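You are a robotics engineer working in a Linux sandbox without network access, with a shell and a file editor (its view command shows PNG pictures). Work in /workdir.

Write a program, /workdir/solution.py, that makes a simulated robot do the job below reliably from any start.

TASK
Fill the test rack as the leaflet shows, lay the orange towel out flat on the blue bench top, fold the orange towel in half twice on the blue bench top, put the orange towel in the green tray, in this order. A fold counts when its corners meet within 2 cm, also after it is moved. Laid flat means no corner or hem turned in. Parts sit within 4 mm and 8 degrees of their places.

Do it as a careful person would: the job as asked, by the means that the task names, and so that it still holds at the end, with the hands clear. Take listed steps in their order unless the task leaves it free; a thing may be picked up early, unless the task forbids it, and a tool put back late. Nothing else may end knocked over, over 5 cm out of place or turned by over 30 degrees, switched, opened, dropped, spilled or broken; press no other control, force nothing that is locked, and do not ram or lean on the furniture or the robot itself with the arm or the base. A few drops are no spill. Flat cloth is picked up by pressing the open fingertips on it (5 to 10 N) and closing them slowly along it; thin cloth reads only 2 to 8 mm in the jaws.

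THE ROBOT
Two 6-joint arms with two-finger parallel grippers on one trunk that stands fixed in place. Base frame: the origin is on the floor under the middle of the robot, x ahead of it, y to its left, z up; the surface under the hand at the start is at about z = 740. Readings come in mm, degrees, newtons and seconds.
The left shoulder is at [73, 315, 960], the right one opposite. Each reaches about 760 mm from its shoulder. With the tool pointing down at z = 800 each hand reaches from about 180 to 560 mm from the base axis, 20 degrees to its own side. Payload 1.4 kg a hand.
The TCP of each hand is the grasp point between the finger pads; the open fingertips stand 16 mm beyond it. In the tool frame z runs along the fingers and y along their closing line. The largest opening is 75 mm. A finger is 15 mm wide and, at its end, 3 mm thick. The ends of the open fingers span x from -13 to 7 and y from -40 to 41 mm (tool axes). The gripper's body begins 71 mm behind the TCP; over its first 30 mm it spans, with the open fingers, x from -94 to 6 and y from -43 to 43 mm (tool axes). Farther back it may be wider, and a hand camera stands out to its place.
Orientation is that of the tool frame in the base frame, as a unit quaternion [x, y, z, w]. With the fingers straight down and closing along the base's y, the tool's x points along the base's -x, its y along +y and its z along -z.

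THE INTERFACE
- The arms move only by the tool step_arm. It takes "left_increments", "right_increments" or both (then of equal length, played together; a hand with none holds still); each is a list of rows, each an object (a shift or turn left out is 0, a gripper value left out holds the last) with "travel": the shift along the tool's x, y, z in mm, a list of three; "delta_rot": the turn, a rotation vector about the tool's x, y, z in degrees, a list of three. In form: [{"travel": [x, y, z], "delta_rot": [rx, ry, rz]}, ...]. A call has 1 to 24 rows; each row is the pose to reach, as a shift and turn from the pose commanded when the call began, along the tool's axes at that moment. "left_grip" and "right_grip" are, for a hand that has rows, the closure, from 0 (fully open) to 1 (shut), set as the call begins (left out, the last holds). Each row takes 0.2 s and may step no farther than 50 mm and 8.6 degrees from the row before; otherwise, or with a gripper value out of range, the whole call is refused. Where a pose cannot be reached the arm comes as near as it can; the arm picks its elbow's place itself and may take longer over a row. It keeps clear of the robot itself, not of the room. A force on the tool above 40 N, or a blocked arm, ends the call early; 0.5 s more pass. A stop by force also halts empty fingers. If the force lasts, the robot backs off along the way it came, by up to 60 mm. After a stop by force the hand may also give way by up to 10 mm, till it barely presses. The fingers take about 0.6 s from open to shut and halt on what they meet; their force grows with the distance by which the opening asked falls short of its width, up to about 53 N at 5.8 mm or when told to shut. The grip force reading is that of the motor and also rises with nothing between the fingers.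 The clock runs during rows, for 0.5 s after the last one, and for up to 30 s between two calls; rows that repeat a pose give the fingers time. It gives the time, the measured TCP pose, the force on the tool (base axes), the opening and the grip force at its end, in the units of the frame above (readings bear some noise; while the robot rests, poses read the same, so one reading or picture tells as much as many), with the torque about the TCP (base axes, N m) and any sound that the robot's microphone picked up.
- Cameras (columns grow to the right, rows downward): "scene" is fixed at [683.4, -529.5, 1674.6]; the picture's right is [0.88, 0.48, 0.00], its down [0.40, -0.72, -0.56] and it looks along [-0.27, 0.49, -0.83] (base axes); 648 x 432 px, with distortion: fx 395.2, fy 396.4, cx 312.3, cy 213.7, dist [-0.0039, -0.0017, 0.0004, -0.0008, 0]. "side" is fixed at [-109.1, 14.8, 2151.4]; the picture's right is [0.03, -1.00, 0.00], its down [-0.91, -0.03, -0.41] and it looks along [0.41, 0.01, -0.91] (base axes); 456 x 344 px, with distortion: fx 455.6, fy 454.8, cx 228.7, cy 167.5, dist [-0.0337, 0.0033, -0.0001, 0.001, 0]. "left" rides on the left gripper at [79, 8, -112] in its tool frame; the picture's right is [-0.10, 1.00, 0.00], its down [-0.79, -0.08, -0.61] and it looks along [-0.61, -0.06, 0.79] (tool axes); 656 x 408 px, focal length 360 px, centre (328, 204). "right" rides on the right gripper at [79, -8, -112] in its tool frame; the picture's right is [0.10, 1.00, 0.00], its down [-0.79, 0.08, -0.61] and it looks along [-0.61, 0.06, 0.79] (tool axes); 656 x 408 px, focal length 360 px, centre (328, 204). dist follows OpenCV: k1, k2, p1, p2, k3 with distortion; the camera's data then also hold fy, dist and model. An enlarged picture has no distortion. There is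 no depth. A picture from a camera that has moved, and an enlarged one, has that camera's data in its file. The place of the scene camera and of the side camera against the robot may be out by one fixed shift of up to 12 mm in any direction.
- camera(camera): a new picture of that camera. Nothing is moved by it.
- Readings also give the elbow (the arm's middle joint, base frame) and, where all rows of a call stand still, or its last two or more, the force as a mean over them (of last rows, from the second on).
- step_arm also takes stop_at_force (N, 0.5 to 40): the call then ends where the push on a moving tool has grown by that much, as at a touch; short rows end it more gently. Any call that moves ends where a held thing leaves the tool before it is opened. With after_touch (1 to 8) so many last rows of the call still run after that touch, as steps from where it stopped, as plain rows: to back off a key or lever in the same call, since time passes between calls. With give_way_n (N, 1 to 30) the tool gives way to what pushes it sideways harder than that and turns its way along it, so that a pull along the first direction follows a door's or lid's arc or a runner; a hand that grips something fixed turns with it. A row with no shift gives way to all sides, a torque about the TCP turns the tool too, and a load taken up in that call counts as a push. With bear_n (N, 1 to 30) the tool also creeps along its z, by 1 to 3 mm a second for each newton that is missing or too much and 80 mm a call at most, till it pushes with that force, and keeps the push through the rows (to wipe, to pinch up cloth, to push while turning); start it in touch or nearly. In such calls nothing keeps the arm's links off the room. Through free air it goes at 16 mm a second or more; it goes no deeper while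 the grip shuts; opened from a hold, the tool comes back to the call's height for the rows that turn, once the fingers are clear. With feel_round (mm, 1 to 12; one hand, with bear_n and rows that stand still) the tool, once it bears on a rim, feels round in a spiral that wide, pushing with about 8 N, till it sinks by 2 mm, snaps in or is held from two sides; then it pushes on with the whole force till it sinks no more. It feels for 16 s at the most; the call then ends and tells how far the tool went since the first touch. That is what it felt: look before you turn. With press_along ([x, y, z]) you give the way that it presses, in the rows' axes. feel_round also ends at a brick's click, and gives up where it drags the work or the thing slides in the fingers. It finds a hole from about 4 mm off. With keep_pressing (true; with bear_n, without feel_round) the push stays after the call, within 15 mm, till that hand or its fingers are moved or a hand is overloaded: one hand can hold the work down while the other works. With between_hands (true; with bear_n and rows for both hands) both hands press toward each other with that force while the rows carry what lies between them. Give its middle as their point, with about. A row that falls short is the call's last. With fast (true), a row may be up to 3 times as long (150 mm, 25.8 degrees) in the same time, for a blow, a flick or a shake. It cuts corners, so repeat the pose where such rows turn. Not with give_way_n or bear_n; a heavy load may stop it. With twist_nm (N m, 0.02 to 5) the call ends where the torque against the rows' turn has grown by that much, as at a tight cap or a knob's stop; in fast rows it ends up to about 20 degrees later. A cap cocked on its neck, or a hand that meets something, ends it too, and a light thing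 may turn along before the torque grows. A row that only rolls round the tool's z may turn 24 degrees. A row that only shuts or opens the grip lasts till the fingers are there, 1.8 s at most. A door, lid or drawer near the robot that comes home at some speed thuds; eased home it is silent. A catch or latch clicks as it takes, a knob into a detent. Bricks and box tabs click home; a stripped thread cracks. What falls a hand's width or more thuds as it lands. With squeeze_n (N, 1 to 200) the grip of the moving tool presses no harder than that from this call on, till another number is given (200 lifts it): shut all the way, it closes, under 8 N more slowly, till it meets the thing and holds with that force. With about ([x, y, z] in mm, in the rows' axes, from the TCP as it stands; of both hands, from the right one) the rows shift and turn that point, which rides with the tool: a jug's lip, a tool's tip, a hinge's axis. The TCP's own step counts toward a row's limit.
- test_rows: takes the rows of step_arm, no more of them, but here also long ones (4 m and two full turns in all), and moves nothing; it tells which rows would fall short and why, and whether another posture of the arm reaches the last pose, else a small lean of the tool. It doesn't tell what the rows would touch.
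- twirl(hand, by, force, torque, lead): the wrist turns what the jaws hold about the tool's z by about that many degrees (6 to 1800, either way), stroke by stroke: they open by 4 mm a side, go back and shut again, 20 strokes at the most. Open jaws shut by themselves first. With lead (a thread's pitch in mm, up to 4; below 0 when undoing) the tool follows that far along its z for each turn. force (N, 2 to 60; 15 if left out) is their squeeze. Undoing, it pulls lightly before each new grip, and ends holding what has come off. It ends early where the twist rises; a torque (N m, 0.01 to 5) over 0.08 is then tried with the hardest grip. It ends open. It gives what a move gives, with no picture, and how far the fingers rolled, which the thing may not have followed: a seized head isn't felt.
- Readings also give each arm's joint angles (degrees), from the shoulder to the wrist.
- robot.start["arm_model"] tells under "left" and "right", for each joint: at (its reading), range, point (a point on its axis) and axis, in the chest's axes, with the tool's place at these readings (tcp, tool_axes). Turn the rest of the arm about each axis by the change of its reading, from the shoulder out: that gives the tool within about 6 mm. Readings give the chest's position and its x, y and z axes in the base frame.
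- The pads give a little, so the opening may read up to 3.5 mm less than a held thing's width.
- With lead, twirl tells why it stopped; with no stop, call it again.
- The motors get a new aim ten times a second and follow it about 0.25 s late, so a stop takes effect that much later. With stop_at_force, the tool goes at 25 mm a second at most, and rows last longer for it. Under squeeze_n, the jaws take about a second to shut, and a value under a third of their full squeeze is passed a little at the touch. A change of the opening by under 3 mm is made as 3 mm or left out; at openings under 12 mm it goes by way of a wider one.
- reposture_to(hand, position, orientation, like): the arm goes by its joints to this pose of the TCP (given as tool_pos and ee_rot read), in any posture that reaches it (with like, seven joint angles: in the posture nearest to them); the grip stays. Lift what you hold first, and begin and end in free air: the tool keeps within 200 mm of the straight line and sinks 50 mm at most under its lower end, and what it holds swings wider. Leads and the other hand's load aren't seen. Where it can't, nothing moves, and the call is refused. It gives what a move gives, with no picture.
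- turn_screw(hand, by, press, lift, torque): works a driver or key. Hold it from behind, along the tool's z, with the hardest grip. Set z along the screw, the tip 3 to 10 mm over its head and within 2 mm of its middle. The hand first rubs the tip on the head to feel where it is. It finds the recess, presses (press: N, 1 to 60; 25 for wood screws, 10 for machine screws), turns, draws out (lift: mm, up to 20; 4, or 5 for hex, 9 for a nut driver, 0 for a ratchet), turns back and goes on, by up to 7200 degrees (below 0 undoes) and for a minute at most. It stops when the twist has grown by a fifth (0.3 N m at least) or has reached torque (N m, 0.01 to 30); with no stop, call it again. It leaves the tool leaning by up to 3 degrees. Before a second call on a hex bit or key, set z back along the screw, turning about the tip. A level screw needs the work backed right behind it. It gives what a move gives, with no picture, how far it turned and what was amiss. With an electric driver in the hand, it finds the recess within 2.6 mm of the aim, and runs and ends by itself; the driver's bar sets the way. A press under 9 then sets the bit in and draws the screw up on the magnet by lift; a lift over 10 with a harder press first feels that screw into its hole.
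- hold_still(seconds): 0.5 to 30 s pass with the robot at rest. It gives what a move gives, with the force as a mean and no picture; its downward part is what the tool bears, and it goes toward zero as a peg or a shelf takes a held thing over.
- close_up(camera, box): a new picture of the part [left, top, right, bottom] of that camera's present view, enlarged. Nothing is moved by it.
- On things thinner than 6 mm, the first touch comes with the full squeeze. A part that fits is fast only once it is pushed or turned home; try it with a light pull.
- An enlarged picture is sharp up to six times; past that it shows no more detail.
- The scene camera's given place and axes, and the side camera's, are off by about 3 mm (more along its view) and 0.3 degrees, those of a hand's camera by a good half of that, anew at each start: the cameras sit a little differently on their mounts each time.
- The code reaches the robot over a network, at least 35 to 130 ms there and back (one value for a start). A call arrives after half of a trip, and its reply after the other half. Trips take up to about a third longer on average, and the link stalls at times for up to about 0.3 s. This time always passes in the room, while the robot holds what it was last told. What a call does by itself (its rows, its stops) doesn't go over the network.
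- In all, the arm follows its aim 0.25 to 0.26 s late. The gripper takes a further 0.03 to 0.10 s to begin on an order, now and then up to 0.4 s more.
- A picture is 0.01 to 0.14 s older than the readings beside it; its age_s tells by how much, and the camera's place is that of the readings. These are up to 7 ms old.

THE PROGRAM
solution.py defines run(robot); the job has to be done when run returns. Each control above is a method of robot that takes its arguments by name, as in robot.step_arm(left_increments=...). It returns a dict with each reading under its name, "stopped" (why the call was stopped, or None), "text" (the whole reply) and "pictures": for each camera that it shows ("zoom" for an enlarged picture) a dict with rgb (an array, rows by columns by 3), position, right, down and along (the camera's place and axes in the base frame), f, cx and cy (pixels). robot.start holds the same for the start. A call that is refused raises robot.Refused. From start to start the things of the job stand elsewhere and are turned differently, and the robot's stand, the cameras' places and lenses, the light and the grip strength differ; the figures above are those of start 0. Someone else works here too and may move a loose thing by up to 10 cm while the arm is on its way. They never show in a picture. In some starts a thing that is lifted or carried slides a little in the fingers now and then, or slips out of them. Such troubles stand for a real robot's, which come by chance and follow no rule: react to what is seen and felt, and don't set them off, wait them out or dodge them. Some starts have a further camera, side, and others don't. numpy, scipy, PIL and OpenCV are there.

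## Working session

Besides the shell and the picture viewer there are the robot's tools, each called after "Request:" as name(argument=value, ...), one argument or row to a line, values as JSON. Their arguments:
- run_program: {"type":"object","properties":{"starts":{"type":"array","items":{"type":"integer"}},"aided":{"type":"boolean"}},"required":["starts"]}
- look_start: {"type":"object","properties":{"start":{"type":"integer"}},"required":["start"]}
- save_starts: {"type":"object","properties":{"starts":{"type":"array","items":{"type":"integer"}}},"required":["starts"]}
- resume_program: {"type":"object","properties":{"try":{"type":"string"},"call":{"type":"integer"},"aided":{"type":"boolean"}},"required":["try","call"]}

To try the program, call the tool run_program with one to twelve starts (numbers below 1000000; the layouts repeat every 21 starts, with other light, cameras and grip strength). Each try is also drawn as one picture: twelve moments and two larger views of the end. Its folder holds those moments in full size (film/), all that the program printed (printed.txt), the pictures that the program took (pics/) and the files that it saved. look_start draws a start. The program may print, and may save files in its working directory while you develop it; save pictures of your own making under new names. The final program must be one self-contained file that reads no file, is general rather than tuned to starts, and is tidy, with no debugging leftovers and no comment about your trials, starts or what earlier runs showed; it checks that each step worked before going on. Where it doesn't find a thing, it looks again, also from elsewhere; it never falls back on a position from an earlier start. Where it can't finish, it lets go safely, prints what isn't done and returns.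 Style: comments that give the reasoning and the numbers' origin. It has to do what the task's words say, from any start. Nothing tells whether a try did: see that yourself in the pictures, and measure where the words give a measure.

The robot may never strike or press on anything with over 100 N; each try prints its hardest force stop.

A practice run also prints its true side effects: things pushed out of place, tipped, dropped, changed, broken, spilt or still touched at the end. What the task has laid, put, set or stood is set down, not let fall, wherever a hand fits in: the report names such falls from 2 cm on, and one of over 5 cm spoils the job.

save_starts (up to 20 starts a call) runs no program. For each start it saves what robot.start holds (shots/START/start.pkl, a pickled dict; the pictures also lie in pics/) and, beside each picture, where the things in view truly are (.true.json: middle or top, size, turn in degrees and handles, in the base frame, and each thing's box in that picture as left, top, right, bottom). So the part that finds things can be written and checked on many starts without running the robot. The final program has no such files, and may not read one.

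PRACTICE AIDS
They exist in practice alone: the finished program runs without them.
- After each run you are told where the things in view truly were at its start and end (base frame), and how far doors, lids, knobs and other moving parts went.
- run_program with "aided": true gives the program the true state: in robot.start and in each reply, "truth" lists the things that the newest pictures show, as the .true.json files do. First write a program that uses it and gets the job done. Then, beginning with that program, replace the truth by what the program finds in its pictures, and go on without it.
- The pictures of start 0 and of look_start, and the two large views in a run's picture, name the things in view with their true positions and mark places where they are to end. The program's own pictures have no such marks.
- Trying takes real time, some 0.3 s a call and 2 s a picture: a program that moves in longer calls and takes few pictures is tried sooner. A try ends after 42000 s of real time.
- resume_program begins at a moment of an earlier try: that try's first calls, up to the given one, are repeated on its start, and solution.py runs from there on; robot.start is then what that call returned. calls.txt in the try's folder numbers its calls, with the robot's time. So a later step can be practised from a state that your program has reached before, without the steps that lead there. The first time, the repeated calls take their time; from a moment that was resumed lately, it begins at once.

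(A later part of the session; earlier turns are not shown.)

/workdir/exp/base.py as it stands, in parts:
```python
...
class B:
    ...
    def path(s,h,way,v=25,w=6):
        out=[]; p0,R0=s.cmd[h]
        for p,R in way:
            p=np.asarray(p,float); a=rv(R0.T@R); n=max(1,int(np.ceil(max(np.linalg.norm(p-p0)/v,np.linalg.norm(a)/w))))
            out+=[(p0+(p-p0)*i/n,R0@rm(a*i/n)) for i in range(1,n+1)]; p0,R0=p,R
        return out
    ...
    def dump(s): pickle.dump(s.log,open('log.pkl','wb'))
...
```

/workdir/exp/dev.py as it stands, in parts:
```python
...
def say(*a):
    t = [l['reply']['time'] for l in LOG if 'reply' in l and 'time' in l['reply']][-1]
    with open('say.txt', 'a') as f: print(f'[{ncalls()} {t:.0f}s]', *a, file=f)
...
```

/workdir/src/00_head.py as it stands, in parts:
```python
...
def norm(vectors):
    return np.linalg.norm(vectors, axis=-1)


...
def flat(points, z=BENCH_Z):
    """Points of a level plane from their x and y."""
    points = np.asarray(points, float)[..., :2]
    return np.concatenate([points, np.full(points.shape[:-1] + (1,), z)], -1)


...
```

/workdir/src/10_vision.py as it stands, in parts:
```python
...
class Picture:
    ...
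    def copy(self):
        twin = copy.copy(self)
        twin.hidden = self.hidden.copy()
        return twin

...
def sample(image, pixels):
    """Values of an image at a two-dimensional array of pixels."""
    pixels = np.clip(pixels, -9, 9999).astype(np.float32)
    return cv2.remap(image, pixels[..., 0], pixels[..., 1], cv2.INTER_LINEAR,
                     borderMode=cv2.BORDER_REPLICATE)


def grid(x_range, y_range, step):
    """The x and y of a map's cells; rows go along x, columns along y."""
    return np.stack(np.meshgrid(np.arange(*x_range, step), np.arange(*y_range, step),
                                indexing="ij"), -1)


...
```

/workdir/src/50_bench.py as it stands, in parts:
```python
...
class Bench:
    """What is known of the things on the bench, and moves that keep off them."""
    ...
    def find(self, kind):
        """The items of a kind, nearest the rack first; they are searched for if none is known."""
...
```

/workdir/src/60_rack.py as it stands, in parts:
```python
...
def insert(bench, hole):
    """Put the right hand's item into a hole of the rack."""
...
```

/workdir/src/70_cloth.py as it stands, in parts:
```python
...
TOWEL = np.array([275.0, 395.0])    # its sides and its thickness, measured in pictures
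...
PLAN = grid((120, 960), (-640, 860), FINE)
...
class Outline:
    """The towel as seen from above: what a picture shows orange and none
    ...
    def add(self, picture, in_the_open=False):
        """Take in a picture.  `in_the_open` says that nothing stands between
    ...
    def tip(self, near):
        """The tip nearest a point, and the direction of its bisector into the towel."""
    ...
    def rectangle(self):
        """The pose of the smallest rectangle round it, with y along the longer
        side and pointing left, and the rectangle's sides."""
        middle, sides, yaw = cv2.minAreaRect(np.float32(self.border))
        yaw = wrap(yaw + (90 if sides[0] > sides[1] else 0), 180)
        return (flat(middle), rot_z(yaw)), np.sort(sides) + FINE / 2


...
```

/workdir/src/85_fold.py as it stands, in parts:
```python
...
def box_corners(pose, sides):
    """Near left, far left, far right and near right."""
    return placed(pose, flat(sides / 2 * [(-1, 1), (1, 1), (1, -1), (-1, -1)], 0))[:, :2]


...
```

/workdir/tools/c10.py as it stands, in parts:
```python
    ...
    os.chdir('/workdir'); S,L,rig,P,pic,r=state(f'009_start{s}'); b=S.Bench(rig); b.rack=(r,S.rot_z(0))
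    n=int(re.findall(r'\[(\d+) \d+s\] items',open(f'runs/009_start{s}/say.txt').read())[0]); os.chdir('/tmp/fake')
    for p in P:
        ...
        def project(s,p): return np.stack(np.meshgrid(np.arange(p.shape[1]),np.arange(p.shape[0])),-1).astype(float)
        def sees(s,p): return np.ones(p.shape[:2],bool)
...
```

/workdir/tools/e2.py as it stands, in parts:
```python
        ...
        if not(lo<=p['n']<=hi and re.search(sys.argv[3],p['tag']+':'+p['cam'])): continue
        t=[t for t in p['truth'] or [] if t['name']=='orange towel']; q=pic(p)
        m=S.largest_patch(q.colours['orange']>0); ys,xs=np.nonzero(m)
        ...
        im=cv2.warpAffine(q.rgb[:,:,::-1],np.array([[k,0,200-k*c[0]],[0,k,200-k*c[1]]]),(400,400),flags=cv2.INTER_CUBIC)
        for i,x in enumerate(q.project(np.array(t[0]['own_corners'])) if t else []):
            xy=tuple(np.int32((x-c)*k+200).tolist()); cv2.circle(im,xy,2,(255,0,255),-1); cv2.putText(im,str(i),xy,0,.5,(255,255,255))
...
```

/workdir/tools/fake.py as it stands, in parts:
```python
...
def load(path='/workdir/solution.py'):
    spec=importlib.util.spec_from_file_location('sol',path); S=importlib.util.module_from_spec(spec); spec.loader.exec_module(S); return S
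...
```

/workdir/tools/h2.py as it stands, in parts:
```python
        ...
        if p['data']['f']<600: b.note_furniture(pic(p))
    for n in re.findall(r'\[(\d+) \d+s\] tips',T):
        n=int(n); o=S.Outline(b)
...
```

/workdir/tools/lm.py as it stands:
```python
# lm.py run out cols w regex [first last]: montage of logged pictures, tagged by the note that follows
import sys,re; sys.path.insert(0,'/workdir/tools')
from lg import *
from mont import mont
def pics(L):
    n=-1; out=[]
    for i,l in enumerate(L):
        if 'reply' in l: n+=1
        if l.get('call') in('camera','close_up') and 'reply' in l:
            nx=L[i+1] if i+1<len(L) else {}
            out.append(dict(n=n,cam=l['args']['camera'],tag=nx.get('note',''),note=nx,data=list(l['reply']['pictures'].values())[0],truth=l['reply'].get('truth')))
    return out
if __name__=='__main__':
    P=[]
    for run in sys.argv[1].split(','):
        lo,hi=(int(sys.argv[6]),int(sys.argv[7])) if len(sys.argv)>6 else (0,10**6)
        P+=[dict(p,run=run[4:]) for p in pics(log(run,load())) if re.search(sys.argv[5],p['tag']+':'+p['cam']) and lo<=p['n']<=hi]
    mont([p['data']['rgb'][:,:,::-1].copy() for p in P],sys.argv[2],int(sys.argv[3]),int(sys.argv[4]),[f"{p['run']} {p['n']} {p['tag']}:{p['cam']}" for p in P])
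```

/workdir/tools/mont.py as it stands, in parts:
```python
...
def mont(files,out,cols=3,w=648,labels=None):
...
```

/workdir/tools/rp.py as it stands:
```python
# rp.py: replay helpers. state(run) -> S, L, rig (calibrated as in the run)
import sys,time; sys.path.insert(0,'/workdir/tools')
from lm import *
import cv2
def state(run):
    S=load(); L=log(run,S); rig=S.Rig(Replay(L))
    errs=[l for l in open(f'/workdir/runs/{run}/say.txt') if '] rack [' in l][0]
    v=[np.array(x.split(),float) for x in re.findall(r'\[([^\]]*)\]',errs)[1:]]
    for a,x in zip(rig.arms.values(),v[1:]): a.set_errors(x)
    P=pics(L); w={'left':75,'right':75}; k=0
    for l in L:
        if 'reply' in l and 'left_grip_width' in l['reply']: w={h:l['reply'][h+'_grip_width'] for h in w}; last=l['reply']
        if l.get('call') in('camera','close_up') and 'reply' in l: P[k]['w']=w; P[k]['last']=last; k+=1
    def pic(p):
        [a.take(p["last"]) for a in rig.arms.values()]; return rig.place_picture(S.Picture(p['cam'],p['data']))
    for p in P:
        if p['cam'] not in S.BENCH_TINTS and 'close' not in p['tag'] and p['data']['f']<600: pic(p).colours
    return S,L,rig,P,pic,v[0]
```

```bash
cd /workdir; cat > tools/f1.py <<'E'
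# f1.py run: one line per OPEN / REFINE cycle: pinches and the outcome
import sys,re,glob
for d in sorted(glob.glob(f'/workdir/runs/{sys.argv[1]}_start*')):
    out=[]
    for l in open(d+'/say.txt'):
        m=re.match(r'\[(\d+) (\d+)s\] +(.*)',l)
        if not m: continue
        n,t,x=m.groups(); w=x.split()
        if w[0] in('OPEN','REFINE','FETCH'): out.append(f'\n  {n} '+' '.join(w[:2]).replace('[',''))
        elif w[0]=='RELEASE': out.append('rel'+w[1])
        elif w[0]=='pinch': out.append(f"{w[1][0].upper()}c{w[3]}@{w[4]}w{w[-2]}{'' if w[-1]=='True' else 'X'}")
        elif w[0]=='snap' and w[1]=='laid': out.append('~'+re.search(r'\]\] ([\d.]+)',x).group(1))
        elif w[0]=='TROUBLE': out.append('T:'+' '.join(w[1:])[-22:])
        elif w[0]=='RECT' and w[1]=='flat': out.append('=> '+x[x.find('true')+5:])
    print(d[-8:],*out)
E
python3 tools/f1.py 015 | cut -c1-170
```

```text
_start63 
  270 OPEN Lc3@34w8.6 ~0.56 Rc1@5w3.6 ~0.55 Rc2@5w4.6 relpress ~0.8 => [377 365 269 272 448 469] 0.9 
  331 OPEN Lc0@6w5.9 ~0.42 Rc2@5w4.6 ~0.52 T:of the towel lies open => [274 374 255 138 420 161] 0.56 
  383 REFINE -1. Lc3@2w3.4 Rc2@5w6.1 relpress ~0.77 => [316 371 181 265 458 339] 0.84 
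  415 REFINE -1. Lc3@2w4.0 Rc2@8w4.8 relpress ~0.79 => [326 367 207 261 451 378] 0.87 
  446 OPEN Lc3@1w3.6 ~0.51 Rc1@3w3.8 T:s now the measured one => [350  49 204 141 161 243] 0.37 
  485 OPEN Lc0@24w3.1 ~0.42 Rc1@4w5.0 ~0.34 T:of the towel lies open => [227 260  66 102 244 269] 0.45 
  538 OPEN Lc1@84w4.6 ~0.34 Rc0@4w11.8 ~0.34 T:of the towel lies open => [371 324  64 107 387 325] 0.49
_start64 
  272 OPEN Lc3@36w6.2 ~0.48 Rc1@4w3.2 ~0.49 Rc2@5w4.4 relpress ~0.77 => [368 294 261 211 410 398] 0.81 
  337 OPEN Lc3@28w6.2 ~0.36 Rc1@46w6.8 ~0.52 Rc2@5w7.4 relpress ~0.35 => [109 281 138 237 215 294] 0.38 
  394 REFINE 1. Lc3@30w8.0 Rc1@69w5.2 rel40 ~0.43 => [328 300 144 169 222 337] 0.54 
  425 OPEN Lc0@1w4.2 ~0.43 Rc2@33w6.8 ~0.49 Rc1@6w3.6 rel18 ~0.86 => [374 395 269 250 466 461] 0.91 
  492 REFINE 1. Lc3@9w4.0 Rc2@6w4.0 rel40 ~0.77 => [387 380 248 218 446 451] 0.86
_start65 
  275 OPEN Lc3@37w3.6 ~0.51 Rc1@10w3.2 ~0.55 Rc2@7w4.4 rel18 ~0.86 => [397 358 270 275 460 470] 0.95 
  337 REFINE 1. Lc0@6w4.4 Rc1@6w3.6 rel18 ~0.87 => [358 394 227 263 463 432] 0.91 
  367 REFINE -1. Lc3@1w3.6 Rc2@5w4.4 rel40 ~0.76 => [394 384 235 198 430 459] 0.85 
  397 REFINE 1. Lc0@31w4.8 Rc1@37w2.8 relpress ~0.73 => [391 391 180 137 437 406] 0.75 
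  430 OPEN Lc0@2w8.0 ~0.44 Rc2@11w4.4 ~0.5 T:of the towel lies open => [269 364 257 104 416 172] 0.54 
  485 REFINE -1. Lc3@2w4.0 T:er is not where it was => [265 370 261  97 416 178] 0.54 
  510 REFINE -1. Lc3@4w4.8 T:er is not where it was => [243 384 258  54 404 201] 0.51
_start67 
  248 OPEN Lc3@34w4.3 ~0.5 Rc1@8w56.2X Rc1@12w3.5 ~0.54 Rc2@4w4.3 rel18 ~0.77 => [391 362 264 214 435 454] 0.82 
  312 REFINE 1. Lc0@7w4.6 Rc1@5w3.2 rel18 ~0.83 => [385 394 272 235 467 461] 0.92 
  340 REFINE -1. Lc3@3w3.5 Rc2@5w4.3 relpress ~0.87 => [397 374 260 262 460 470] 0.95 
  371 REFINE 1. Lc0@5w4.3 Rc1@4w3.8 rel18 ~0.86 => [376 395 243 262 468 453] 0.93 
  399 OPEN Lc3@1w3.8 ~0.58 Rc1@6w3.5 ~0.56 Rc2@9w4.6 rel40 ~0.87 => [398 381 265 272 469 477] 0.97 
  457 REFINE 1. Lc0@6w4.6 Rc1@6w3.8 relpress ~0.86 => [379 394 241 264 459 464] 0.93 
  485 REFINE -1. Lc3@1w4.1 Rc2@6w4.3 relpress ~0.82 => [391 372 248 260 456 460] 0.89
_start68 
  274 OPEN Lc3@34w5.0 ~0.34 Rc1@5w6.3 ~0.49 Rc2@5w6.7 rel40 ~0.38 => [202 355 149 268 210 439] 0.43 
  337 REFINE 1. Lc3@5w2.7 Rc1@79w6.9 relpress ~0.55 => [388 378 165 269 229 468] 0.63 
  368 OPEN Lc0@3w4.4 ~0.45 Rc2@102w4.6 ~0.46 Rc1@6w4.0 rel18 ~0.86 => [372 397 267 260 464 468] 0.92 
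  425 REFINE 1. Lc3@10w3.8 Rc2@2w4.4 rel18 ~0.86 => [397 375 262 265 471 464] 0.94 ~0.58 ~0.31 ~0.29
_start69 
  294 OPEN Lc3@32w7.0 ~0.4 T:er is not where it was => [200 229 200 175  84 369] 0.34 
  326 OPEN Lc3@4w4.8 ~0.33 Rc1@7w8.2 ~0.25 T:of the towel lies open => [146 308  70 220  99 363] 0.31 
  374 OPEN Lc3@3w6.4 ~0.35 Rc1@5w5.0 ~0.34 Rc2@6w4.2 relpress ~0.69 => [222 336 261 255 297 437] 0.75 
  437 OPEN Lc3@2w5.2 ~0.36 Rc1@17w9.6 ~0.31 T:of the towel lies open => [190 354  50 214 148 401] 0.45 
  488 OPEN Lc3@10w3.2 ~0.43 Rc1@7w0.0X Rc1@9w4.4 ~0.55 Rc2@6w4.4 rel40 ~0.86 => [394 375 265 269 461 475] 0.96
_start70 
  284 OPEN Lc3@37w7.0 ~0.46 Rc1@2w6.4 ~0.52 Rc2@5w4.2 relpress ~0.79 => [397 360 257 199 447 433] 0.86 
  340 REFINE 1. Lc0@3w55.6X Lc0@2w6.4 Rc1@3w4.0 rel40 ~0.83 => [379 387 262 265 464 465] 0.95 ~0.45 ~0.24 ~0.22
_start73 
  289 OPEN Lc3@33w4.5 ~0.4 Rc1@7w8.1 ~0.48 Rc2@6w4.5 rel40 ~0.78 => [378 368 274 205 440 444] 0.88 
  349 OPEN Lc3@3w4.5 ~0.37 T:er is not where it was => [215 246 168 162  88 312] 0.35 
  385 OPEN Lc3@1w4.2 ~0.4 Rc1@9w3.9 ~0.47 Rc2@8w5.1 rel18 ~0.36 => [264 324 249 250  77 435] 0.38 
  446 OPEN Lc3@2w4.8 ~0.49 Rc1@13w4.8 ~0.47 T:of the towel lies open => [387 358 229 272 169 472] 0.61 
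  496 OPEN Lc0@2w4.2 ~0.35 Rc2@89w6.3 ~0.45 Rc1@10w9.9 rel18 ~0.38
_start74 T:s not go into its hole T: room to grip the vial T:no vial is to be seen T:no vial is to be seen T:no vial is to be seen T:no vial is to be seen T:no vial is to
  873 OPEN Lc3@37w7.8 ~0.43 Rc1@3w3.7 ~0.49 T:of the towel lies open => [367 314 265 260 118 415] 0.53 
  924 OPEN Lc0@1w4.4 ~0.4 Rc2@65w9.9 ~0.44 Rc1@6w6.1 rel18 ~0.37 => [350 207  55 261 364 235] 0.4
_start76 
  257 OPEN Lc3@34w3.9 ~0.41 T: at the towel's corner => [230 160 202 132  43 361] 0.36 
  294 OPEN Lc3@2w3.7 ~0.51 Rc1@8w2.5 T:s now the measured one => [376  66 176 177 207 212] 0.42 
  338 OPEN Lc0@3w4.6 ~0.37 T:er is not where it was => [296  66 214 145  98 157] 0.35 
  374 OPEN Lc0@3w10.6 ~0.34 T: at the towel's corner => [222 151 229 135  35 134] 0.33 
  405 OPEN Lc2@29w8.7 ~0.27 T: at the towel's corner => [144 177 147 178  24 268] 0.29 
  430 OPEN Lc0@30w10.6 ~0.23 T: at the towel's corner => [184  82 171  76  20 178] 0.25 
  455 OPEN Lc2@27w10.8 ~0.22 T: at the towel's corner => [236  79 201  60  48 214] 0.25
_start77 
  251 OPEN Lc3@37w4.2 ~0.41 Rc1@9w4.7 ~0.52 T:of the towel lies open => [389 361 254 271 158 462] 0.59 
  300 OPEN Lc0@3w4.4 ~0.51 Rc2@65w3.6 ~0.52 Rc1@6w3.9 relpress ~0.86 => [370 393 255 259 474 445] 0.91 
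  361 REFINE 1. Lc3@7w3.9 Rc2@8w4.4 rel40 ~0.85 => [393 384 263 269 472 469] 0.96 ~0.56 ~0.28 ~0.33
_start80 
  287 OPEN Lc3@35w7.8 ~0.46 Rc1@4w3.2 ~0.53 Rc2@4w6.2 rel40 ~0.75 => [361 291 270 227 408 408] 0.84 
  342 OPEN Lc3@31w7.8 ~0.39 Rc1@4w5.4 ~0.51 T:of the towel lies open => [366 246 271 159 126 385] 0.54 
  393 OPEN Lc3@46w5.4 ~0.34 Rc1@24w7.0 ~0.45 T:of the towel lies open => [372 235 265 114 146 397] 0.51 
  441 OPEN Lc3@27w3.5 ~0.41 Rc1@80w10.0 ~0.38 T:of the towel lies open => [184 351  22 262 162 363] 0.46 
  488 REFINE -1. Lc3@7w3.5 Rc2@6w8.4 rel18 ~0.28 => [230 368  21 179 244 358] 0.34 
  516 OPEN Lc3@6w4.9 ~0.53 Rc1@7w3.8 ~0.51 T:of the towel lies open => [366 245 276  81 169 400] 0.56
```

```bash
cd /workdir; python3 tools/f1.py 016 | grep -v "can't\|s corner\|out of reach" | cut -c1-170
```

```text
start100 
  82 OPEN left Lc3@34w3.9 ~0.35 T:y there; nothing moved => [182 209  94 111] 0.37 
  155 OPEN right Rc0@4w4.3 ~0.4 Lc2@1w4.3 ~0.56 T:of the towel lies open => [385 264 383 267] 0.6 
  254 OPEN left Lc1@3w3.1 ~0.49 Rc3@2w55.8X Rc3@4w3.1 ~0.51 Rc0@6w4.3 ~0.87 => [385 271 397 260] 0.96 ~0.51 ~0.27 ~0.27
start104
_start84 
  78 OPEN left Lc3@35w4.9 ~0.25 Rc1@1w3.2 ~0.47 Rc2@6w9.0 ~0.3 => [167  54 351 249] 0.33 
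  200 OPEN left Lc3@3w11.2 ~0.12 T:er is not where it was => [ 50  64 144 115] 0.19
_start85 
  78 OPEN left Lc3@36w5.4 ~0.44 Rc1@4w3.7 ~0.44 Rc2@17w4.2 ~0.75 => [395 265 372 180] 0.9 
  142 REFINE 1. Lc0@10w5.1 Rc1@9w3.4 ~0.8 => [389 272 357 208] 0.95 
  174 REFINE 1. Lc0@8w4.4 Rc1@5w55.8X Rc1@3w56.4X Rc1@7w4.1 ~0.68 => [382 160 370 228] 0.8 
  221 OPEN right Rc2@30w3.9 ~0.35 Lc0@6w4.2 ~0.49 Lc3@3w3.7 ~0.79 => [397 258 377 240] 0.89
_start86 
  153 OPEN left Lc3@18w4.4 ~0.28 Rc1@57w10.3 ~0.48 Rc2@5w9.8 ~0.32 => [180  58 358 252] 0.35 
  265 OPEN left Lc2@80w10.0 ~0.19 Rc3@89w13.0 ~0.22 T:of the towel lies open => [184  90 176  68] 0.28
_start87 
  204 OPEN left Lc3@2w3.8 ~0.35 Rc1@3w4.5 ~0.5 Rc2@8w4.0 ~0.84 => [397 265 386 273] 0.99 ~0.5 ~0.27 ~0.26
_start89 
_start90 
_start92 
  82 OPEN left Lc3@35w7.9 ~0.34 Rc1@6w2.6 ~0.52 T:of the towel lies open => [364 247 275 187] 0.56 
  226 OPEN left Lc0@41w8.2 ~0.29 Rc1@44w6.6 ~0.36 Rc2@10w6.9 ~0.45 => [378 144 361 124] 0.55
_start93 
  85 OPEN left Lc3@33w4.0 ~0.25 Rc1@2w3.4 ~0.55 Rc2@2w4.4 ~0.78 => [367 212 373 267] 0.89 
  147 REFINE -1. Lc3@3w4.1 Rc2@3w4.5 ~0.8 => [388 232 387 272] 0.94 
  177 REFINE -1. Lc3@4w4.0 Rc2@2w4.3 ~0.8 => [396 268 365 270] 0.92 
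  208 REFINE 1. Lc0@5w5.2 Rc1@1w3.3 ~0.84 => [385 274 398 267] 0.98 ~0.49 ~0.26
_start96 
  83 OPEN left Lc3@34w6.2 ~0.3 Rc1@6w3.5 ~0.5 T:of the towel lies open => [362 217 305 250] 0.55 
  138 OPEN left Lc0@2w4.3 ~0.32 Rc2@71w9.5 ~0.41 Rc1@5w3.8 ~0.85 => [384 272 397 264] 0.97 ~0.5 ~0.27 ~0.25
_start97 
  84 OPEN left Lc3@36w3.6 ~0.35 Rc1@6w3.6 ~0.54 Rc2@4w4.0 ~0.87 => [398 278 379 270] 0.99 ~0.47 
  192 OPEN left Lc0@2w2.0 T:oes not hold the towel => [ 65 109  58  60] 0.19 
  253 OPEN left Lc3@9w7.2 ~0.18 Rc1@15w4.8 ~0.34 T:of the towel lies open => [341 190 173 164] 0.42
```

```bash
cd /workdir; grep -h "snap\|pinch\|tips" runs/016_start84/say.txt | head -10 | cut -c1-200; cat > tools/f2.py <<'E'
# f2.py run:start:n ... : top view from the hand pictures before the pinch nearest after call n, with true corners
import sys; sys.path.insert(0,'/workdir/tools')
from rp import *
ims=[];lab=[]
def top(S,q,c,h,v,k,cs):
    G=S.grid((c[0]-h,c[0]+h),(c[1]-v,c[1]+v),k)[::-1,::-1]
    im=S.sample(q.rgb,q.project(S.flat(G,745)))[:,:,::-1].copy()
    for i,p in enumerate(cs):
        xy=(int((c[1]+v-p[1])/k),int((c[0]+h-p[0])/k)); cv2.circle(im,xy,2,(255,0,255),-1); cv2.putText(im,str(i),xy,0,.5,(255,255,255))
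    return im
for a in sys.argv[1:]:
    r,s,n=a.split(':'); run=f'{r}_start{s}'; S,L,rig,P,pic,_=state(run); T=open(f'runs/{run}/say.txt').read()
    m=[int(x) for x in re.findall(r'\[(\d+) \d+s\] tips',T) if int(x)>int(n)][0]
    cand=[p for p in P if m-8<p['n']<=m and p['tag']=='outline']
    cs=np.array([t for p in cand for t in p['truth'] or [] if t['name']=='orange towel'][-1]['own_corners']); c=cs.mean(0)
    def score(p):
        q=pic(p); return q.sees(cs[None]).sum()+(p['cam'] in('left','right'))*1.5
    ims.append(top(S,pic(max(cand,key=score)),c,180,270,1.2,cs)); lab.append(a)
mont(ims,'v/p.png',4,450,lab)
E
python3 tools/f2.py 016:84:78 016:86:153 016:92:226 015:68:274 015:64:337 015:73:496 015:74:924 015:73:385 016:92:82 016:96:83 015:63:331 015:80:516
```

```text
[83 172s] pinch left corner 3 35 inset 34 open 56 in -57 yaw -57 lean 8 w 4.9 True
[86 179s] snap hang [[393, -105, 997], [423, -233, 853], [302, -139, 956], [354, -173, 1171]] 0.14 w [4.2, 75.0] wall 682
[89 189s] snap laid [[382, 189, 744], [453, -44, 745], [335, 120, 743], [318, 181, 895]] 0.25 w [4.2, 75.0] wall 768
[98 207s] pinch right corner 1 1 inset 34 open 56 in 144 yaw 144 lean 0 w 3.2 True
[104 218s] snap hang [[279, 146, 775], [218, -95, 918], [190, -42, 911], [222, 267, 979]] 0.16 w [4.2, 2.2] wall 985
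[106 223s] snap laid [[317, 151, 743], [446, -109, 743], [418, -56, 750], [503, 266, 755]] 0.47 w [4.2, 2.0] wall 1039
[112 230s] tips [([510, 252], 43, 1.0), ([320, 154], 206, 1.0), ([442, -106], 325, 0.82), ([544, -114], 325, 0.72), ([418, -56], 284, 1.0)]
[117 242s] pinch right corner 2 6 inset 34 open 56 in 31 yaw 31 lean 8 w 9.0 True
[119 246s] snap hang [[595, 21, 831], [593, -138, 962], [553, -131, 1001], [545, 198, 969]] 0.21 w [4.2, 8.8] wall 1519
[122 253s] snap laid [[420, 3, 746], [282, -93, 743], [278, -131, 794], [260, 206, 764]] 0.3 w [4.2, 8.5] wall 1628
```

View /workdir/v/p.png

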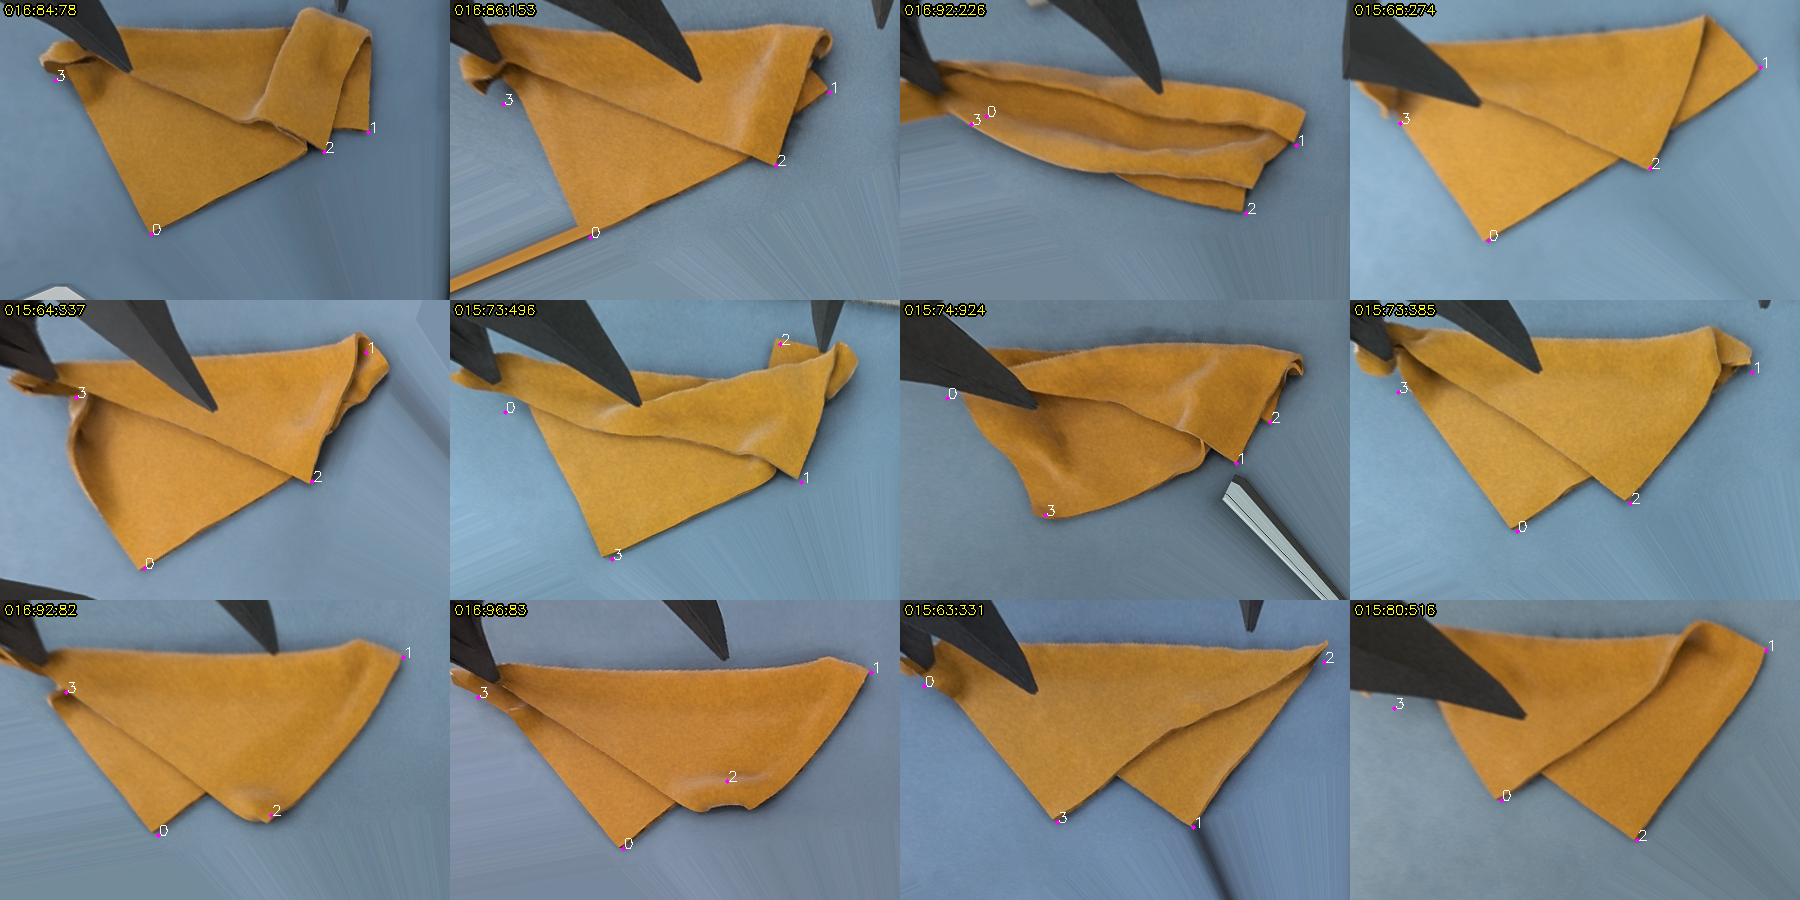

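```bash
cd /workdir; cat > tools/g3.py <<'E'
# g3.py runs: cache the outlines at every 'RECT tag' line -> v/outl.pkl
import sys,glob,pickle; sys.path.insert(0,'/workdir/tools')
from rp import *
out=[]
for r in sys.argv[1].split(','):
  for d in sorted(glob.glob(f'runs/{r}_start*')):
    run=d[5:]; T=open(d+'/say.txt').read(); ms=re.findall(r'\[(\d+) \d+s\] RECT (\w+)',T)
    if not ms: continue
    S,L,rig,P,pic,_=state(run); S.note=lambda *a,**k:None
    b=S.Bench(rig); b.blue[:]=True
    for n,tag in ms:
        n=int(n); c=[p for p in P if p['n']<=n and p['tag']=='outline']
        k=max(i for i,p in enumerate(c) if p['cam']=='scene'); c=c[k:]
        t=[t for p in P if p['n']<=n for t in p['truth'] or [] if t['name']=='orange towel'][-1]
        o=S.Outline(b,740+dict(flat=2.5,fold1=5,fold2=10,tray=14)[tag])
        for p in c: o.add(pic(p))
        out.append(dict(run=run,n=n,tag=tag,truth=t,o={k:(np.packbits(v) if k in('lines','orange','bare') else v) for k,v in o.__dict__.items() if k not in('bench','on_top')}))
pickle.dump(out,open(sys.argv[2],'wb')); print(len(out))
E
time python3 tools/g3.py 015,016 v/outl.pkl
```

```text
128
real	0m40.711s
user	0m41.115s
sys	0m1.629s
```

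```bash
cd /workdir; cat > tools/g4.py <<'E'
import sys,pickle; sys.path.insert(0,'/workdir/tools')
from rp import *
S=load(); S.note=lambda *a,**k:None; S.say=lambda *a:None
def outl(path='v/outl.pkl'):
    R=pickle.load(open(path,'rb'))
    for r in R:
        o=S.Outline.__new__(S.Outline); o.__dict__.update(r['o'])
        for k in('lines','orange','bare'): setattr(o,k,np.unpackbits(r['o'][k])[:S.PLAN.size//2].reshape(S.PLAN.shape[:2])>0)
        r['o']=o; r['c']=np.array(r['truth']['own_corners'])
    return R
if __name__=='__main__':
  R=[r for r in outl() if r['tag']=='flat' and r['truth']['lies_open']>=.84]; ims=[];lab=[]
  for r in sorted(R,key=lambda r:-r['truth']['lies_open']):
    o=r['o']; box,sides=o.rectangle(); c=r['c']
    try: tips=np.array([o.tip(p)[0] for p in S.box_corners(box,sides)])
    except S.Trouble: tips=S.box_corners(box,sides)*0
    d=S.norm(tips-np.roll(tips,-1,0)); err=[S.norm(c[:,:2]-t).min() for t in tips]
    cov=[o.covered[S.norm(o.border-t).argmin()] for t in tips]
    ln=[(S.norm(S.PLAN[o.lines]-t)<60).sum() for t in tips]
    print(r['run'][-3:],r['n'],r['truth']['lies_open'],'A',round(len(o.cells)*4/S.TOWEL.prod(),3),np.int32(d),'err',np.int32(err),'z',np.int32(c[:,2].max()-740),'cov',np.int32(np.array(cov)*100),'ln',o.lines.sum(),np.array(ln))
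E
python3 tools/g4.py
```

```text
t87 267 0.99 A 0.994 [265 397 261 377] err [ 7  2  4 13] z 21 cov [32 29 30 31] ln 336 [ 0  0  0 91]
t97 152 0.99 A 1.003 [266 394 273 375] err [3 7 7 4] z 5 cov [33 32 31 32] ln 57 [0 0 0 2]
t93 238 0.98 A 0.991 [266 374 267 405] err [ 6  3 11  1] z 10 cov [24 28 34 32] ln 68 [3 0 0 0]
t67 457 0.97 A 0.97 [265 390 276 371] err [ 2  9 12 21] z 5 cov [28 33 31 25] ln 425 [0 0 0 0]
t96 205 0.97 A 0.984 [256 384 275 388] err [ 7  5 16  2] z 18 cov [22 30 37 25] ln 98 [7 0 0 0]
t69 555 0.96 A 0.964 [268 387 267 355] err [ 2  4 10 21] z 18 cov [29 32 31 30] ln 339 [ 0  0  0 40]
t77 392 0.96 A 0.97 [263 380 259 385] err [ 4 11 12 10] z 7 cov [28 33 28 33] ln 248 [0 0 9 0]
100 322 0.96 A 0.974 [264 393 265 393] err [ 6  6  6 14] z 21 cov [31 32 29 18] ln 535 [ 0  0  0 69]
t65 337 0.95 A 0.944 [272 391 263 356] err [ 6  7 12  7] z 5 cov [30 28 31 32] ln 28 [0 0 0 8]
t67 371 0.95 A 0.953 [260 394 256 362] err [ 8 10 11 11] z 5 cov [31 31 31 36] ln 329 [0 0 0 0]
t70 375 0.95 A 0.976 [260 373 254 385] err [13  8  4  4] z 12 cov [35 26 33 34] ln 61 [0 0 4 0]
t85 174 0.95 A 0.941 [0 0 0 0] err [384 384 384 384] z 9 cov [49 49 49 49] ln 89 [0 0 0 0]
t68 460 0.94 A 0.944 [262 369 256 389] err [7 8 7 2] z 4 cov [30 30 28 32] ln 252 [ 0  0 22  0]
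t93 177 0.94 A 0.962 [268 386 235 388] err [2 6 4 3] z 8 cov [29 31 25 26] ln 307 [ 32   0 187   0]
t67 399 0.93 A 0.936 [249 369 234 391] err [ 2 15  8  4] z 20 cov [29 28 32 38] ln 247 [ 0 74  9  0]
t67 485 0.93 A 0.946 [251 374 232 393] err [ 0 13  9  4] z 7 cov [33 33 31 35] ln 92 [ 0  2 62  0]
t67 340 0.92 A 0.916 [225 367 250 397] err [ 1 18 14  8] z 16 cov [30 30 29 35] ln 411 [ 0 82 30  0]
t68 425 0.92 A 0.919 [250 385 258 359] err [17  7  8  6] z 26 cov [26 29 31 33] ln 470 [156   0   0   0]
t93 208 0.92 A 0.931 [266 393 263 374] err [2 6 7 8] z 8 cov [29 32 29 26] ln 943 [31  0  0 11]
t64 492 0.91 A 0.917 [240 391 264 364] err [11  1  2  7] z 28 cov [19 32 33 32] ln 522 [148   0   0   0]
t65 367 0.91 A 0.914 [253 339 248 389] err [ 1 12 19  7] z 19 cov [29 31 33 34] ln 450 [  0 120   0   0]
t77 361 0.91 A 0.921 [253 388 253 364] err [ 4  9 11  9] z 5 cov [29 32 30 32] ln 251 [1 0 0 0]
t63 331 0.9 A 0.907 [269 369 265 357] err [ 1  4 11  9] z 8 cov [32 27 31 35] ln 126 [0 0 0 0]
t85 142 0.9 A 0.903 [172 393 260 367] err [7 6 2 4] z 8 cov [37 29 31 38] ln 1066 [185   0   3   0]
t67 517 0.89 A 0.899 [255 390 236 366] err [ 2  7 11  6] z 8 cov [30 30 29 38] ln 1821 [ 0  0 15  1]
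t85 296 0.89 A 0.914 [0 0 0 0] err [364 364 364 364] z 6 cov [48 48 48 48] ln 1573 [0 0 0 0]
t93 147 0.89 A 0.907 [266 361 212 367] err [4 4 8 8] z 9 cov [34 31 39 30] ln 409 [ 10   0 220   0]
t73 349 0.88 A 0.888 [207 374 273 367] err [3 3 5 5] z 7 cov [33 34 30 28] ln 176 [84 44  0  0]
t63 446 0.87 A 0.88 [0 0 0 0] err [315 315 315 315] z 19 cov [49 49 49 49] ln 473 [0 0 0 0]
t64 525 0.86 A 0.863 [212 386 238 384] err [2 9 2 9] z 4 cov [29 30 30 33] ln 1210 [0 1 8 0]
t70 340 0.86 A 0.845 [194 393 254 355] err [8 3 4 3] z 9 cov [30 27 32 31] ln 680 [404   0   0   0]
t65 397 0.85 A 0.86 [228 398 243 378] err [ 2 30  9  7] z 6 cov [28 29 26 31] ln 5 [0 0 3 0]
t63 415 0.84 A 0.836 [0 0 0 0] err [322 322 322 322] z 32 cov [49 49 49 49] ln 930 [0 0 0 0]
t80 342 0.84 A 0.803 [256 329 269 327] err [42 64  7  4] z 8 cov [33 36 27 28] ln 363 [ 0 28  0  0]
```

```bash
cd /workdir; for r in 015_start68 015_start70 015_start77 016_start87 016_start93 016_start96 016_start100; do echo == $r; awk '/FOLD1/{f=1} f' runs/$r/say.txt | grep "FOLD\|closed\|snap\|MOVE\|TRANSFER\|strip\|packet\|press" | awk '/FOLD2/{g=1} g{print; next} /snap fold1/{print}' | sed 's/wall.*//; s/array//' | cut -c1-170 | head -17; done; grep -l "FOLD2 end" runs/015*/say.txt
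```

```text
== 015_start68
[484 980s] snap fold1 [[438, 234, 743], [433, -163, 743], [495, -165, 744], [496, 234, 743]] 0.6 w [75.0, 75.0] 
[484 980s] FOLD2 end 72 0
[486 987s]   press [('left', 2.2, 10, ([-0.3, -0.1,  3.7]))]
[487 989s]   press [('left', 8.0, 10, ([-1.5,  0.2,  6.9]))]
[488 992s]   closed [('left', 9.2, 42.6)]
[490 994s] snap took [[439, 215, 757], [445, -133, 743], [507, -132, 744], [477, 241, 767]] 0.54 w [8.8, 75.0] 
[492 999s] snap laid [[441, -50, 761], [445, -133, 743], [507, -132, 744], [476, -24, 777]] 0.31 w [8.8, 75.0] 
[502 1014s] snap fold2 [[443, -110, 761], [446, -128, 743], [506, -128, 743], [497, -139, 755]] 0.32 w [74.8, 75.0] 
[502 1014s] TRANSFER side 56
[505 1025s]   press [('right', 9.2, 18, ([0.4, 1.5, 8.1]))]
[506 1027s]   press [('right', 17.0, 18, ([-0.9, -0.1,  8.9]))]
[507 1030s]   closed [('right', 8.2, 39.9)]
[509 1032s] snap took [[460, -106, 774], [463, -125, 743], [524, -106, 743], [514, -112, 749]] 0.27 w [74.8, 8.0] 
[512 1038s] snap hang [[393, -343, 788], [490, -404, 747], [466, -430, 985], [421, -419, 962]] 0.13 w [74.8, 8.0] 
[514 1043s] snap laid [[391, -345, 743], [490, -406, 747], [627, -425, 789], [556, -418, 774]] 0.29 w [74.8, 7.8] 
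[519 1054s] snap tray [[391, -345, 743], [490, -406, 747], [630, -426, 779], [557, -420, 753]] 0.32 w [74.8, 74.5] 
== 015_start70
[397 761s] snap fold1 [[324, 282, 744], [322, -98, 752], [344, -105, 744], [355, 286, 748]] 0.51 w [74.8, 75.0] 
[397 761s] FOLD2 mid 72 25
[400 772s]   press [('right', 14.1, 17, ([ 2.6,  3.3, 10.6]))]
[401 775s]   closed [('right', 8.2, 48.1)]
[403 777s] snap took [[310, 247, 743], [307, -59, 752], [329, -70, 745], [340, 254, 747]] 0.43 w [74.8, 8.0] 
[405 780s] snap hang [[415, 244, 773], [438, 184, 768], [445, 221, 759], [442, 241, 763]] 0.1 w [74.8, 8.0] 
[408 787s] snap laid [[389, 183, 747], [432, 111, 743], [420, 186, 743], [416, 196, 751]] 0.24 w [74.8, 7.8] 
[418 806s] snap fold2 [[390, 189, 747], [431, 112, 743], [421, 190, 743], [418, 200, 750]] 0.26 w [74.8, 75.0] 
[418 806s] TRANSFER ends 72
[421 817s]   press [('right', 24.5, 27, ([-2.1, -0.1,  6.9]))]
[422 820s]   closed [('right', 11.2, 49.9)]
[424 822s] snap took [[410, 177, 768], [436, 132, 742], [435, 174, 749], [433, 181, 755]] 0.2 w [74.8, 10.8] 
[427 829s] snap hang [[522, -370, 1026], [532, -370, 974], [540, -380, 1002], [543, -373, 1012]] 0.12 w [74.8, 10.0] 
[430 836s] snap laid [[529, -203, 814], [523, -197, 763], [537, -212, 784], [544, -205, 795]] 0.22 w [74.8, 10.0] 
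[434 844s] snap tray [[520, -163, 778], [491, -184, 747], [525, -181, 747], [540, -174, 776]] 0.26 w [74.8, 75.0] 
== 015_start77
[417 853s] snap fold1 [[449, 333, 743], [456, -63, 743], [509, -67, 743], [501, 332, 743]] 0.57 w [74.9, 74.9] 
[417 853s] FOLD2 end 56 25
[419 859s]   press [('left', 4.4, 11, ([-0.3, -1.1,  4.5]))]
[420 861s]   press [('left', 9.9, 11, ([-0.4, -0.9,  6.4]))]
[421 864s]   closed [('left', 9.6, 34.3)]
[423 866s] snap took [[446, 309, 759], [467, -40, 743], [520, -38, 743], [490, 327, 761]] 0.52 w [6.5, 74.9] 
[426 872s] snap laid [[450, 7, 773], [467, -40, 743], [520, -38, 743], [494, 23, 775]] 0.28 w [6.5, 74.9] 
[436 888s] snap fold2 [[464, -23, 774], [467, -40, 743], [520, -38, 743], [507, -50, 754]] 0.29 w [74.9, 74.9] 
[436 888s] TRANSFER side 72
[439 901s]   press [('right', 20.4, 22, ([ 3.5, -0.9, 10.9]))]
[440 908s]   closed [('right', 0.0, 20.5)]
[444 916s]   press [('right', 21.9, 22, ([ 4.3,  0.5, 10.2]))]
[445 919s]   closed [('right', 9.6, 41.1)]
[447 921s] snap took [[508, 6, 793], [520, -10, 744], [568, -3, 743], [542, -5, 754]] 0.27 w [74.9, 9.1] 
[450 927s] snap hang [[477, -275, 1001], [503, -38, 745], [577, -80, 743], [512, -277, 940]] 0.28 w [74.9, 9.1] 
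[452 932s] snap laid [[606, -278, 816], [502, -37, 745], [577, -80, 743], [620, -299, 757]] 0.33 w [74.9, 9.1] 
[457 943s] snap tray [[619, -301, 786], [502, -37, 745], [577, -80, 743], [624, -319, 749]] 0.35 w [74.9, 74.6] 
== 016_start87
[296 592s] snap fold1 [[301, 297, 743], [292, -100, 751], [314, -101, 751], [324, 293, 751]] 0.52 w [74.5, 56.5] 
[302 609s] FOLD2 0 56
[305 618s] strip [376.4  98.7 740. ] [125.2 417. ] spot [376.4  98.7 740. ] true [[301, 297, 743], [292, -100, 751], [314, -101, 751], [324, 293, 751]]
[306 622s]   press [('left', 5.3, 10, ([ 1.4, -0.4,  6. ]))]
[307 624s]   press [('left', 9.4, 10, ([-1.7, -0.2,  7.1]))]
[308 627s]   closed [('left', 10.5, 35.5)]
[311 629s] snap took [[310, 285, 743], [293, -82, 750], [316, -79, 753], [332, 275, 750]] 0.47 w [9.0, 74.5] 
[313 633s] snap hang [[326, 251, 743], [312, 234, 743], [310, 223, 764], [345, 277, 761]] 0.1 w [9.0, 74.5] 
[315 638s] snap laid [[325, 146, 743], [313, 138, 743], [306, 102, 743], [343, 136, 758]] 0.27 w [9.0, 74.5] 
[325 652s] snap fold2 [[325, 146, 743], [313, 138, 743], [306, 103, 743], [343, 136, 758]] 0.29 w [74.8, 74.5] 
[329 659s] MOVE 15 56
[332 667s] packet [397.  36. 740.] [127.8 220.5] spot [387.  -50.3 740. ]
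[333 671s]   press [('right', 12.0, 12, ([-1.1, -2.4, 10.1]))]
[334 675s]   closed [('right', 11.0, 39.7)]
[337 676s] snap took [[330, 136, 744], [318, 129, 743], [310, 94, 743], [350, 121, 759]] 0.27 w [74.8, 10.5] 
[340 683s] snap hang [[455, -100, 761], [441, -114, 759], [422, -133, 774], [459, -74, 787]] 0.1 w [74.8, 9.5] 
[342 687s] snap laid [[425, -199, 747], [412, -207, 747], [397, -235, 747], [434, -213, 765]] 0.26 w [74.8, 9.5] 
== 016_start93
[266 536s] snap fold1 [[347, 288, 743], [342, -106, 743], [365, -111, 751], [371, 285, 750]] 0.51 w [74.7, 55.7] 
[271 551s] FOLD2 15 70
[274 559s] strip [430.3  86.4 740. ] [140.8 420.4] spot [415.5  88.4 740. ] true [[347, 288, 743], [342, -106, 743], [365, -111, 751], [371, 285, 750]]
[275 564s]   press [('left', 9.3, 12, ([-0.6, -1. ,  5.5]))]
[276 567s]   closed [('left', 8.6, 37.9)]
[279 569s] snap took [[353, 268, 743], [343, -93, 743], [361, -81, 749], [377, 263, 750]] 0.45 w [8.4, 74.7] 
[281 573s] snap hang [[350, 291, 758], [382, 263, 743], [365, 257, 766], [361, 312, 770]] 0.08 w [8.2, 74.7] 
[283 578s] snap laid [[354, 170, 743], [404, 167, 743], [344, 133, 743], [367, 167, 760]] 0.26 w [8.2, 74.7] 
[291 590s] snap fold2 [[354, 170, 743], [404, 167, 743], [344, 133, 743], [367, 167, 761]] 0.28 w [74.7, 74.7] 
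== 016_start96
[234 455s] snap fold1 [[379, 284, 750], [379, -110, 750], [354, -113, 743], [356, 284, 743]] 0.53 w [74.5, 55.9] 
[239 470s] FOLD2 15 70
[242 478s] strip [434.2  86.5 740. ] [148.7 408.6] spot [419.3  87.6 740. ] true [[379, 284, 750], [379, -110, 750], [354, -113, 743], [356, 284, 743]]
[243 483s]   press [('left', 8.9, 12, ([ 0.2, -1.4,  5.9]))]
[244 484s]   press [('left', 12.1, 12, ([-0.6, -0.8,  6.6]))]
[245 488s]   closed [('left', 8.6, 40.0)]
[248 490s] snap took [[377, 257, 750], [373, -81, 750], [349, -88, 743], [355, 260, 743]] 0.46 w [8.4, 74.8] 
[250 494s] snap hang [[360, 313, 777], [381, 277, 769], [371, 302, 743], [346, 300, 767]] 0.09 w [8.4, 74.8] 
[252 498s] snap laid [[357, 163, 754], [362, 121, 743], [370, 177, 744], [340, 166, 743]] 0.27 w [8.1, 74.8] 
[264 520s] snap fold2 [[357, 164, 754], [362, 121, 743], [370, 177, 744], [340, 166, 743]] 0.29 w [75.1, 74.8] 
[269 529s] MOVE 15 56
[272 538s] packet [435.   80.8 740. ] [146.3 236. ] spot [440.6  -8.4 740. ]
[273 542s]   press [('right', 16.7, 16, ([-4.5, -4.5, 12.3]))]
[274 545s]   closed [('right', 10.3, 37.6)]
[277 547s] snap took [[358, 145, 755], [364, 106, 743], [369, 162, 744], [340, 149, 743]] 0.26 w [75.1, 8.4] 
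[280 554s] snap hang [[528, -85, 795], [540, -135, 790], [541, -93, 759], [524, -104, 776]] 0.1 w [75.1, 8.4] 
[282 558s] snap laid [[500, -235, 760], [501, -265, 747], [509, -212, 749], [486, -233, 747]] 0.25 w [75.1, 8.4] 
== 016_start100
[351 731s] snap fold1 [[314, -116, 752], [327, 277, 751], [303, 280, 743], [290, -116, 743]] 0.54 w [74.9, 55.8] 
[353 735s] FOLD2 15 70
[356 744s] strip [371.1  78.5 740. ] [149.6 402.1] spot [356.1  79.1 740. ] true [[314, -116, 752], [327, 277, 751], [303, 280, 743], [290, -116, 743]]
[357 748s]   press [('left', 6.1, 10, ([-1.4, -0.3,  4.9]))]
[358 749s]   press [('left', 9.1, 10, ([-0.3, -1.1,  7.5]))]
[359 753s]   closed [('left', 9.4, 38.5)]
[362 756s] snap took [[312, -88, 751], [316, 242, 751], [292, 246, 743], [289, -94, 743]] 0.46 w [9.4, 74.9] 
[364 760s] snap hang [[318, 193, 779], [319, 245, 772], [290, 225, 766], [330, 227, 748]] 0.09 w [9.4, 74.9] 
[366 764s] snap laid [[307, 59, 743], [313, 106, 754], [282, 102, 743], [324, 109, 743]] 0.27 w [9.4, 74.9] 
[376 779s] snap fold2 [[307, 59, 743], [313, 107, 753], [282, 102, 743], [324, 109, 743]] 0.29 w [74.9, 74.9] 
[380 786s] MOVE 30 70
[383 795s] packet [387.  13. 740.] [123. 227.] spot [387.  -71.7 740. ]
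[384 799s]   press [('right', 12.1, 11, ([-2.3, -2.1, 10.9]))]
[385 802s]   closed [('right', 10.5, 38.6)]
[388 804s] snap took [[309, 56, 743], [318, 99, 755], [285, 99, 743], [327, 105, 743]] 0.27 w [74.9, 10.5] 
[391 811s] snap hang [[412, -127, 794], [418, -89, 792], [395, -115, 781], [422, -99, 766]] 0.1 w [74.9, 10.5] 
[393 815s] snap laid [[408, -247, 747], [423, -216, 761], [393, -217, 747], [422, -207, 750]] 0.27 w [74.9, 10.5] 
runs/015_start68/say.txt
runs/015_start77/say.txt
```

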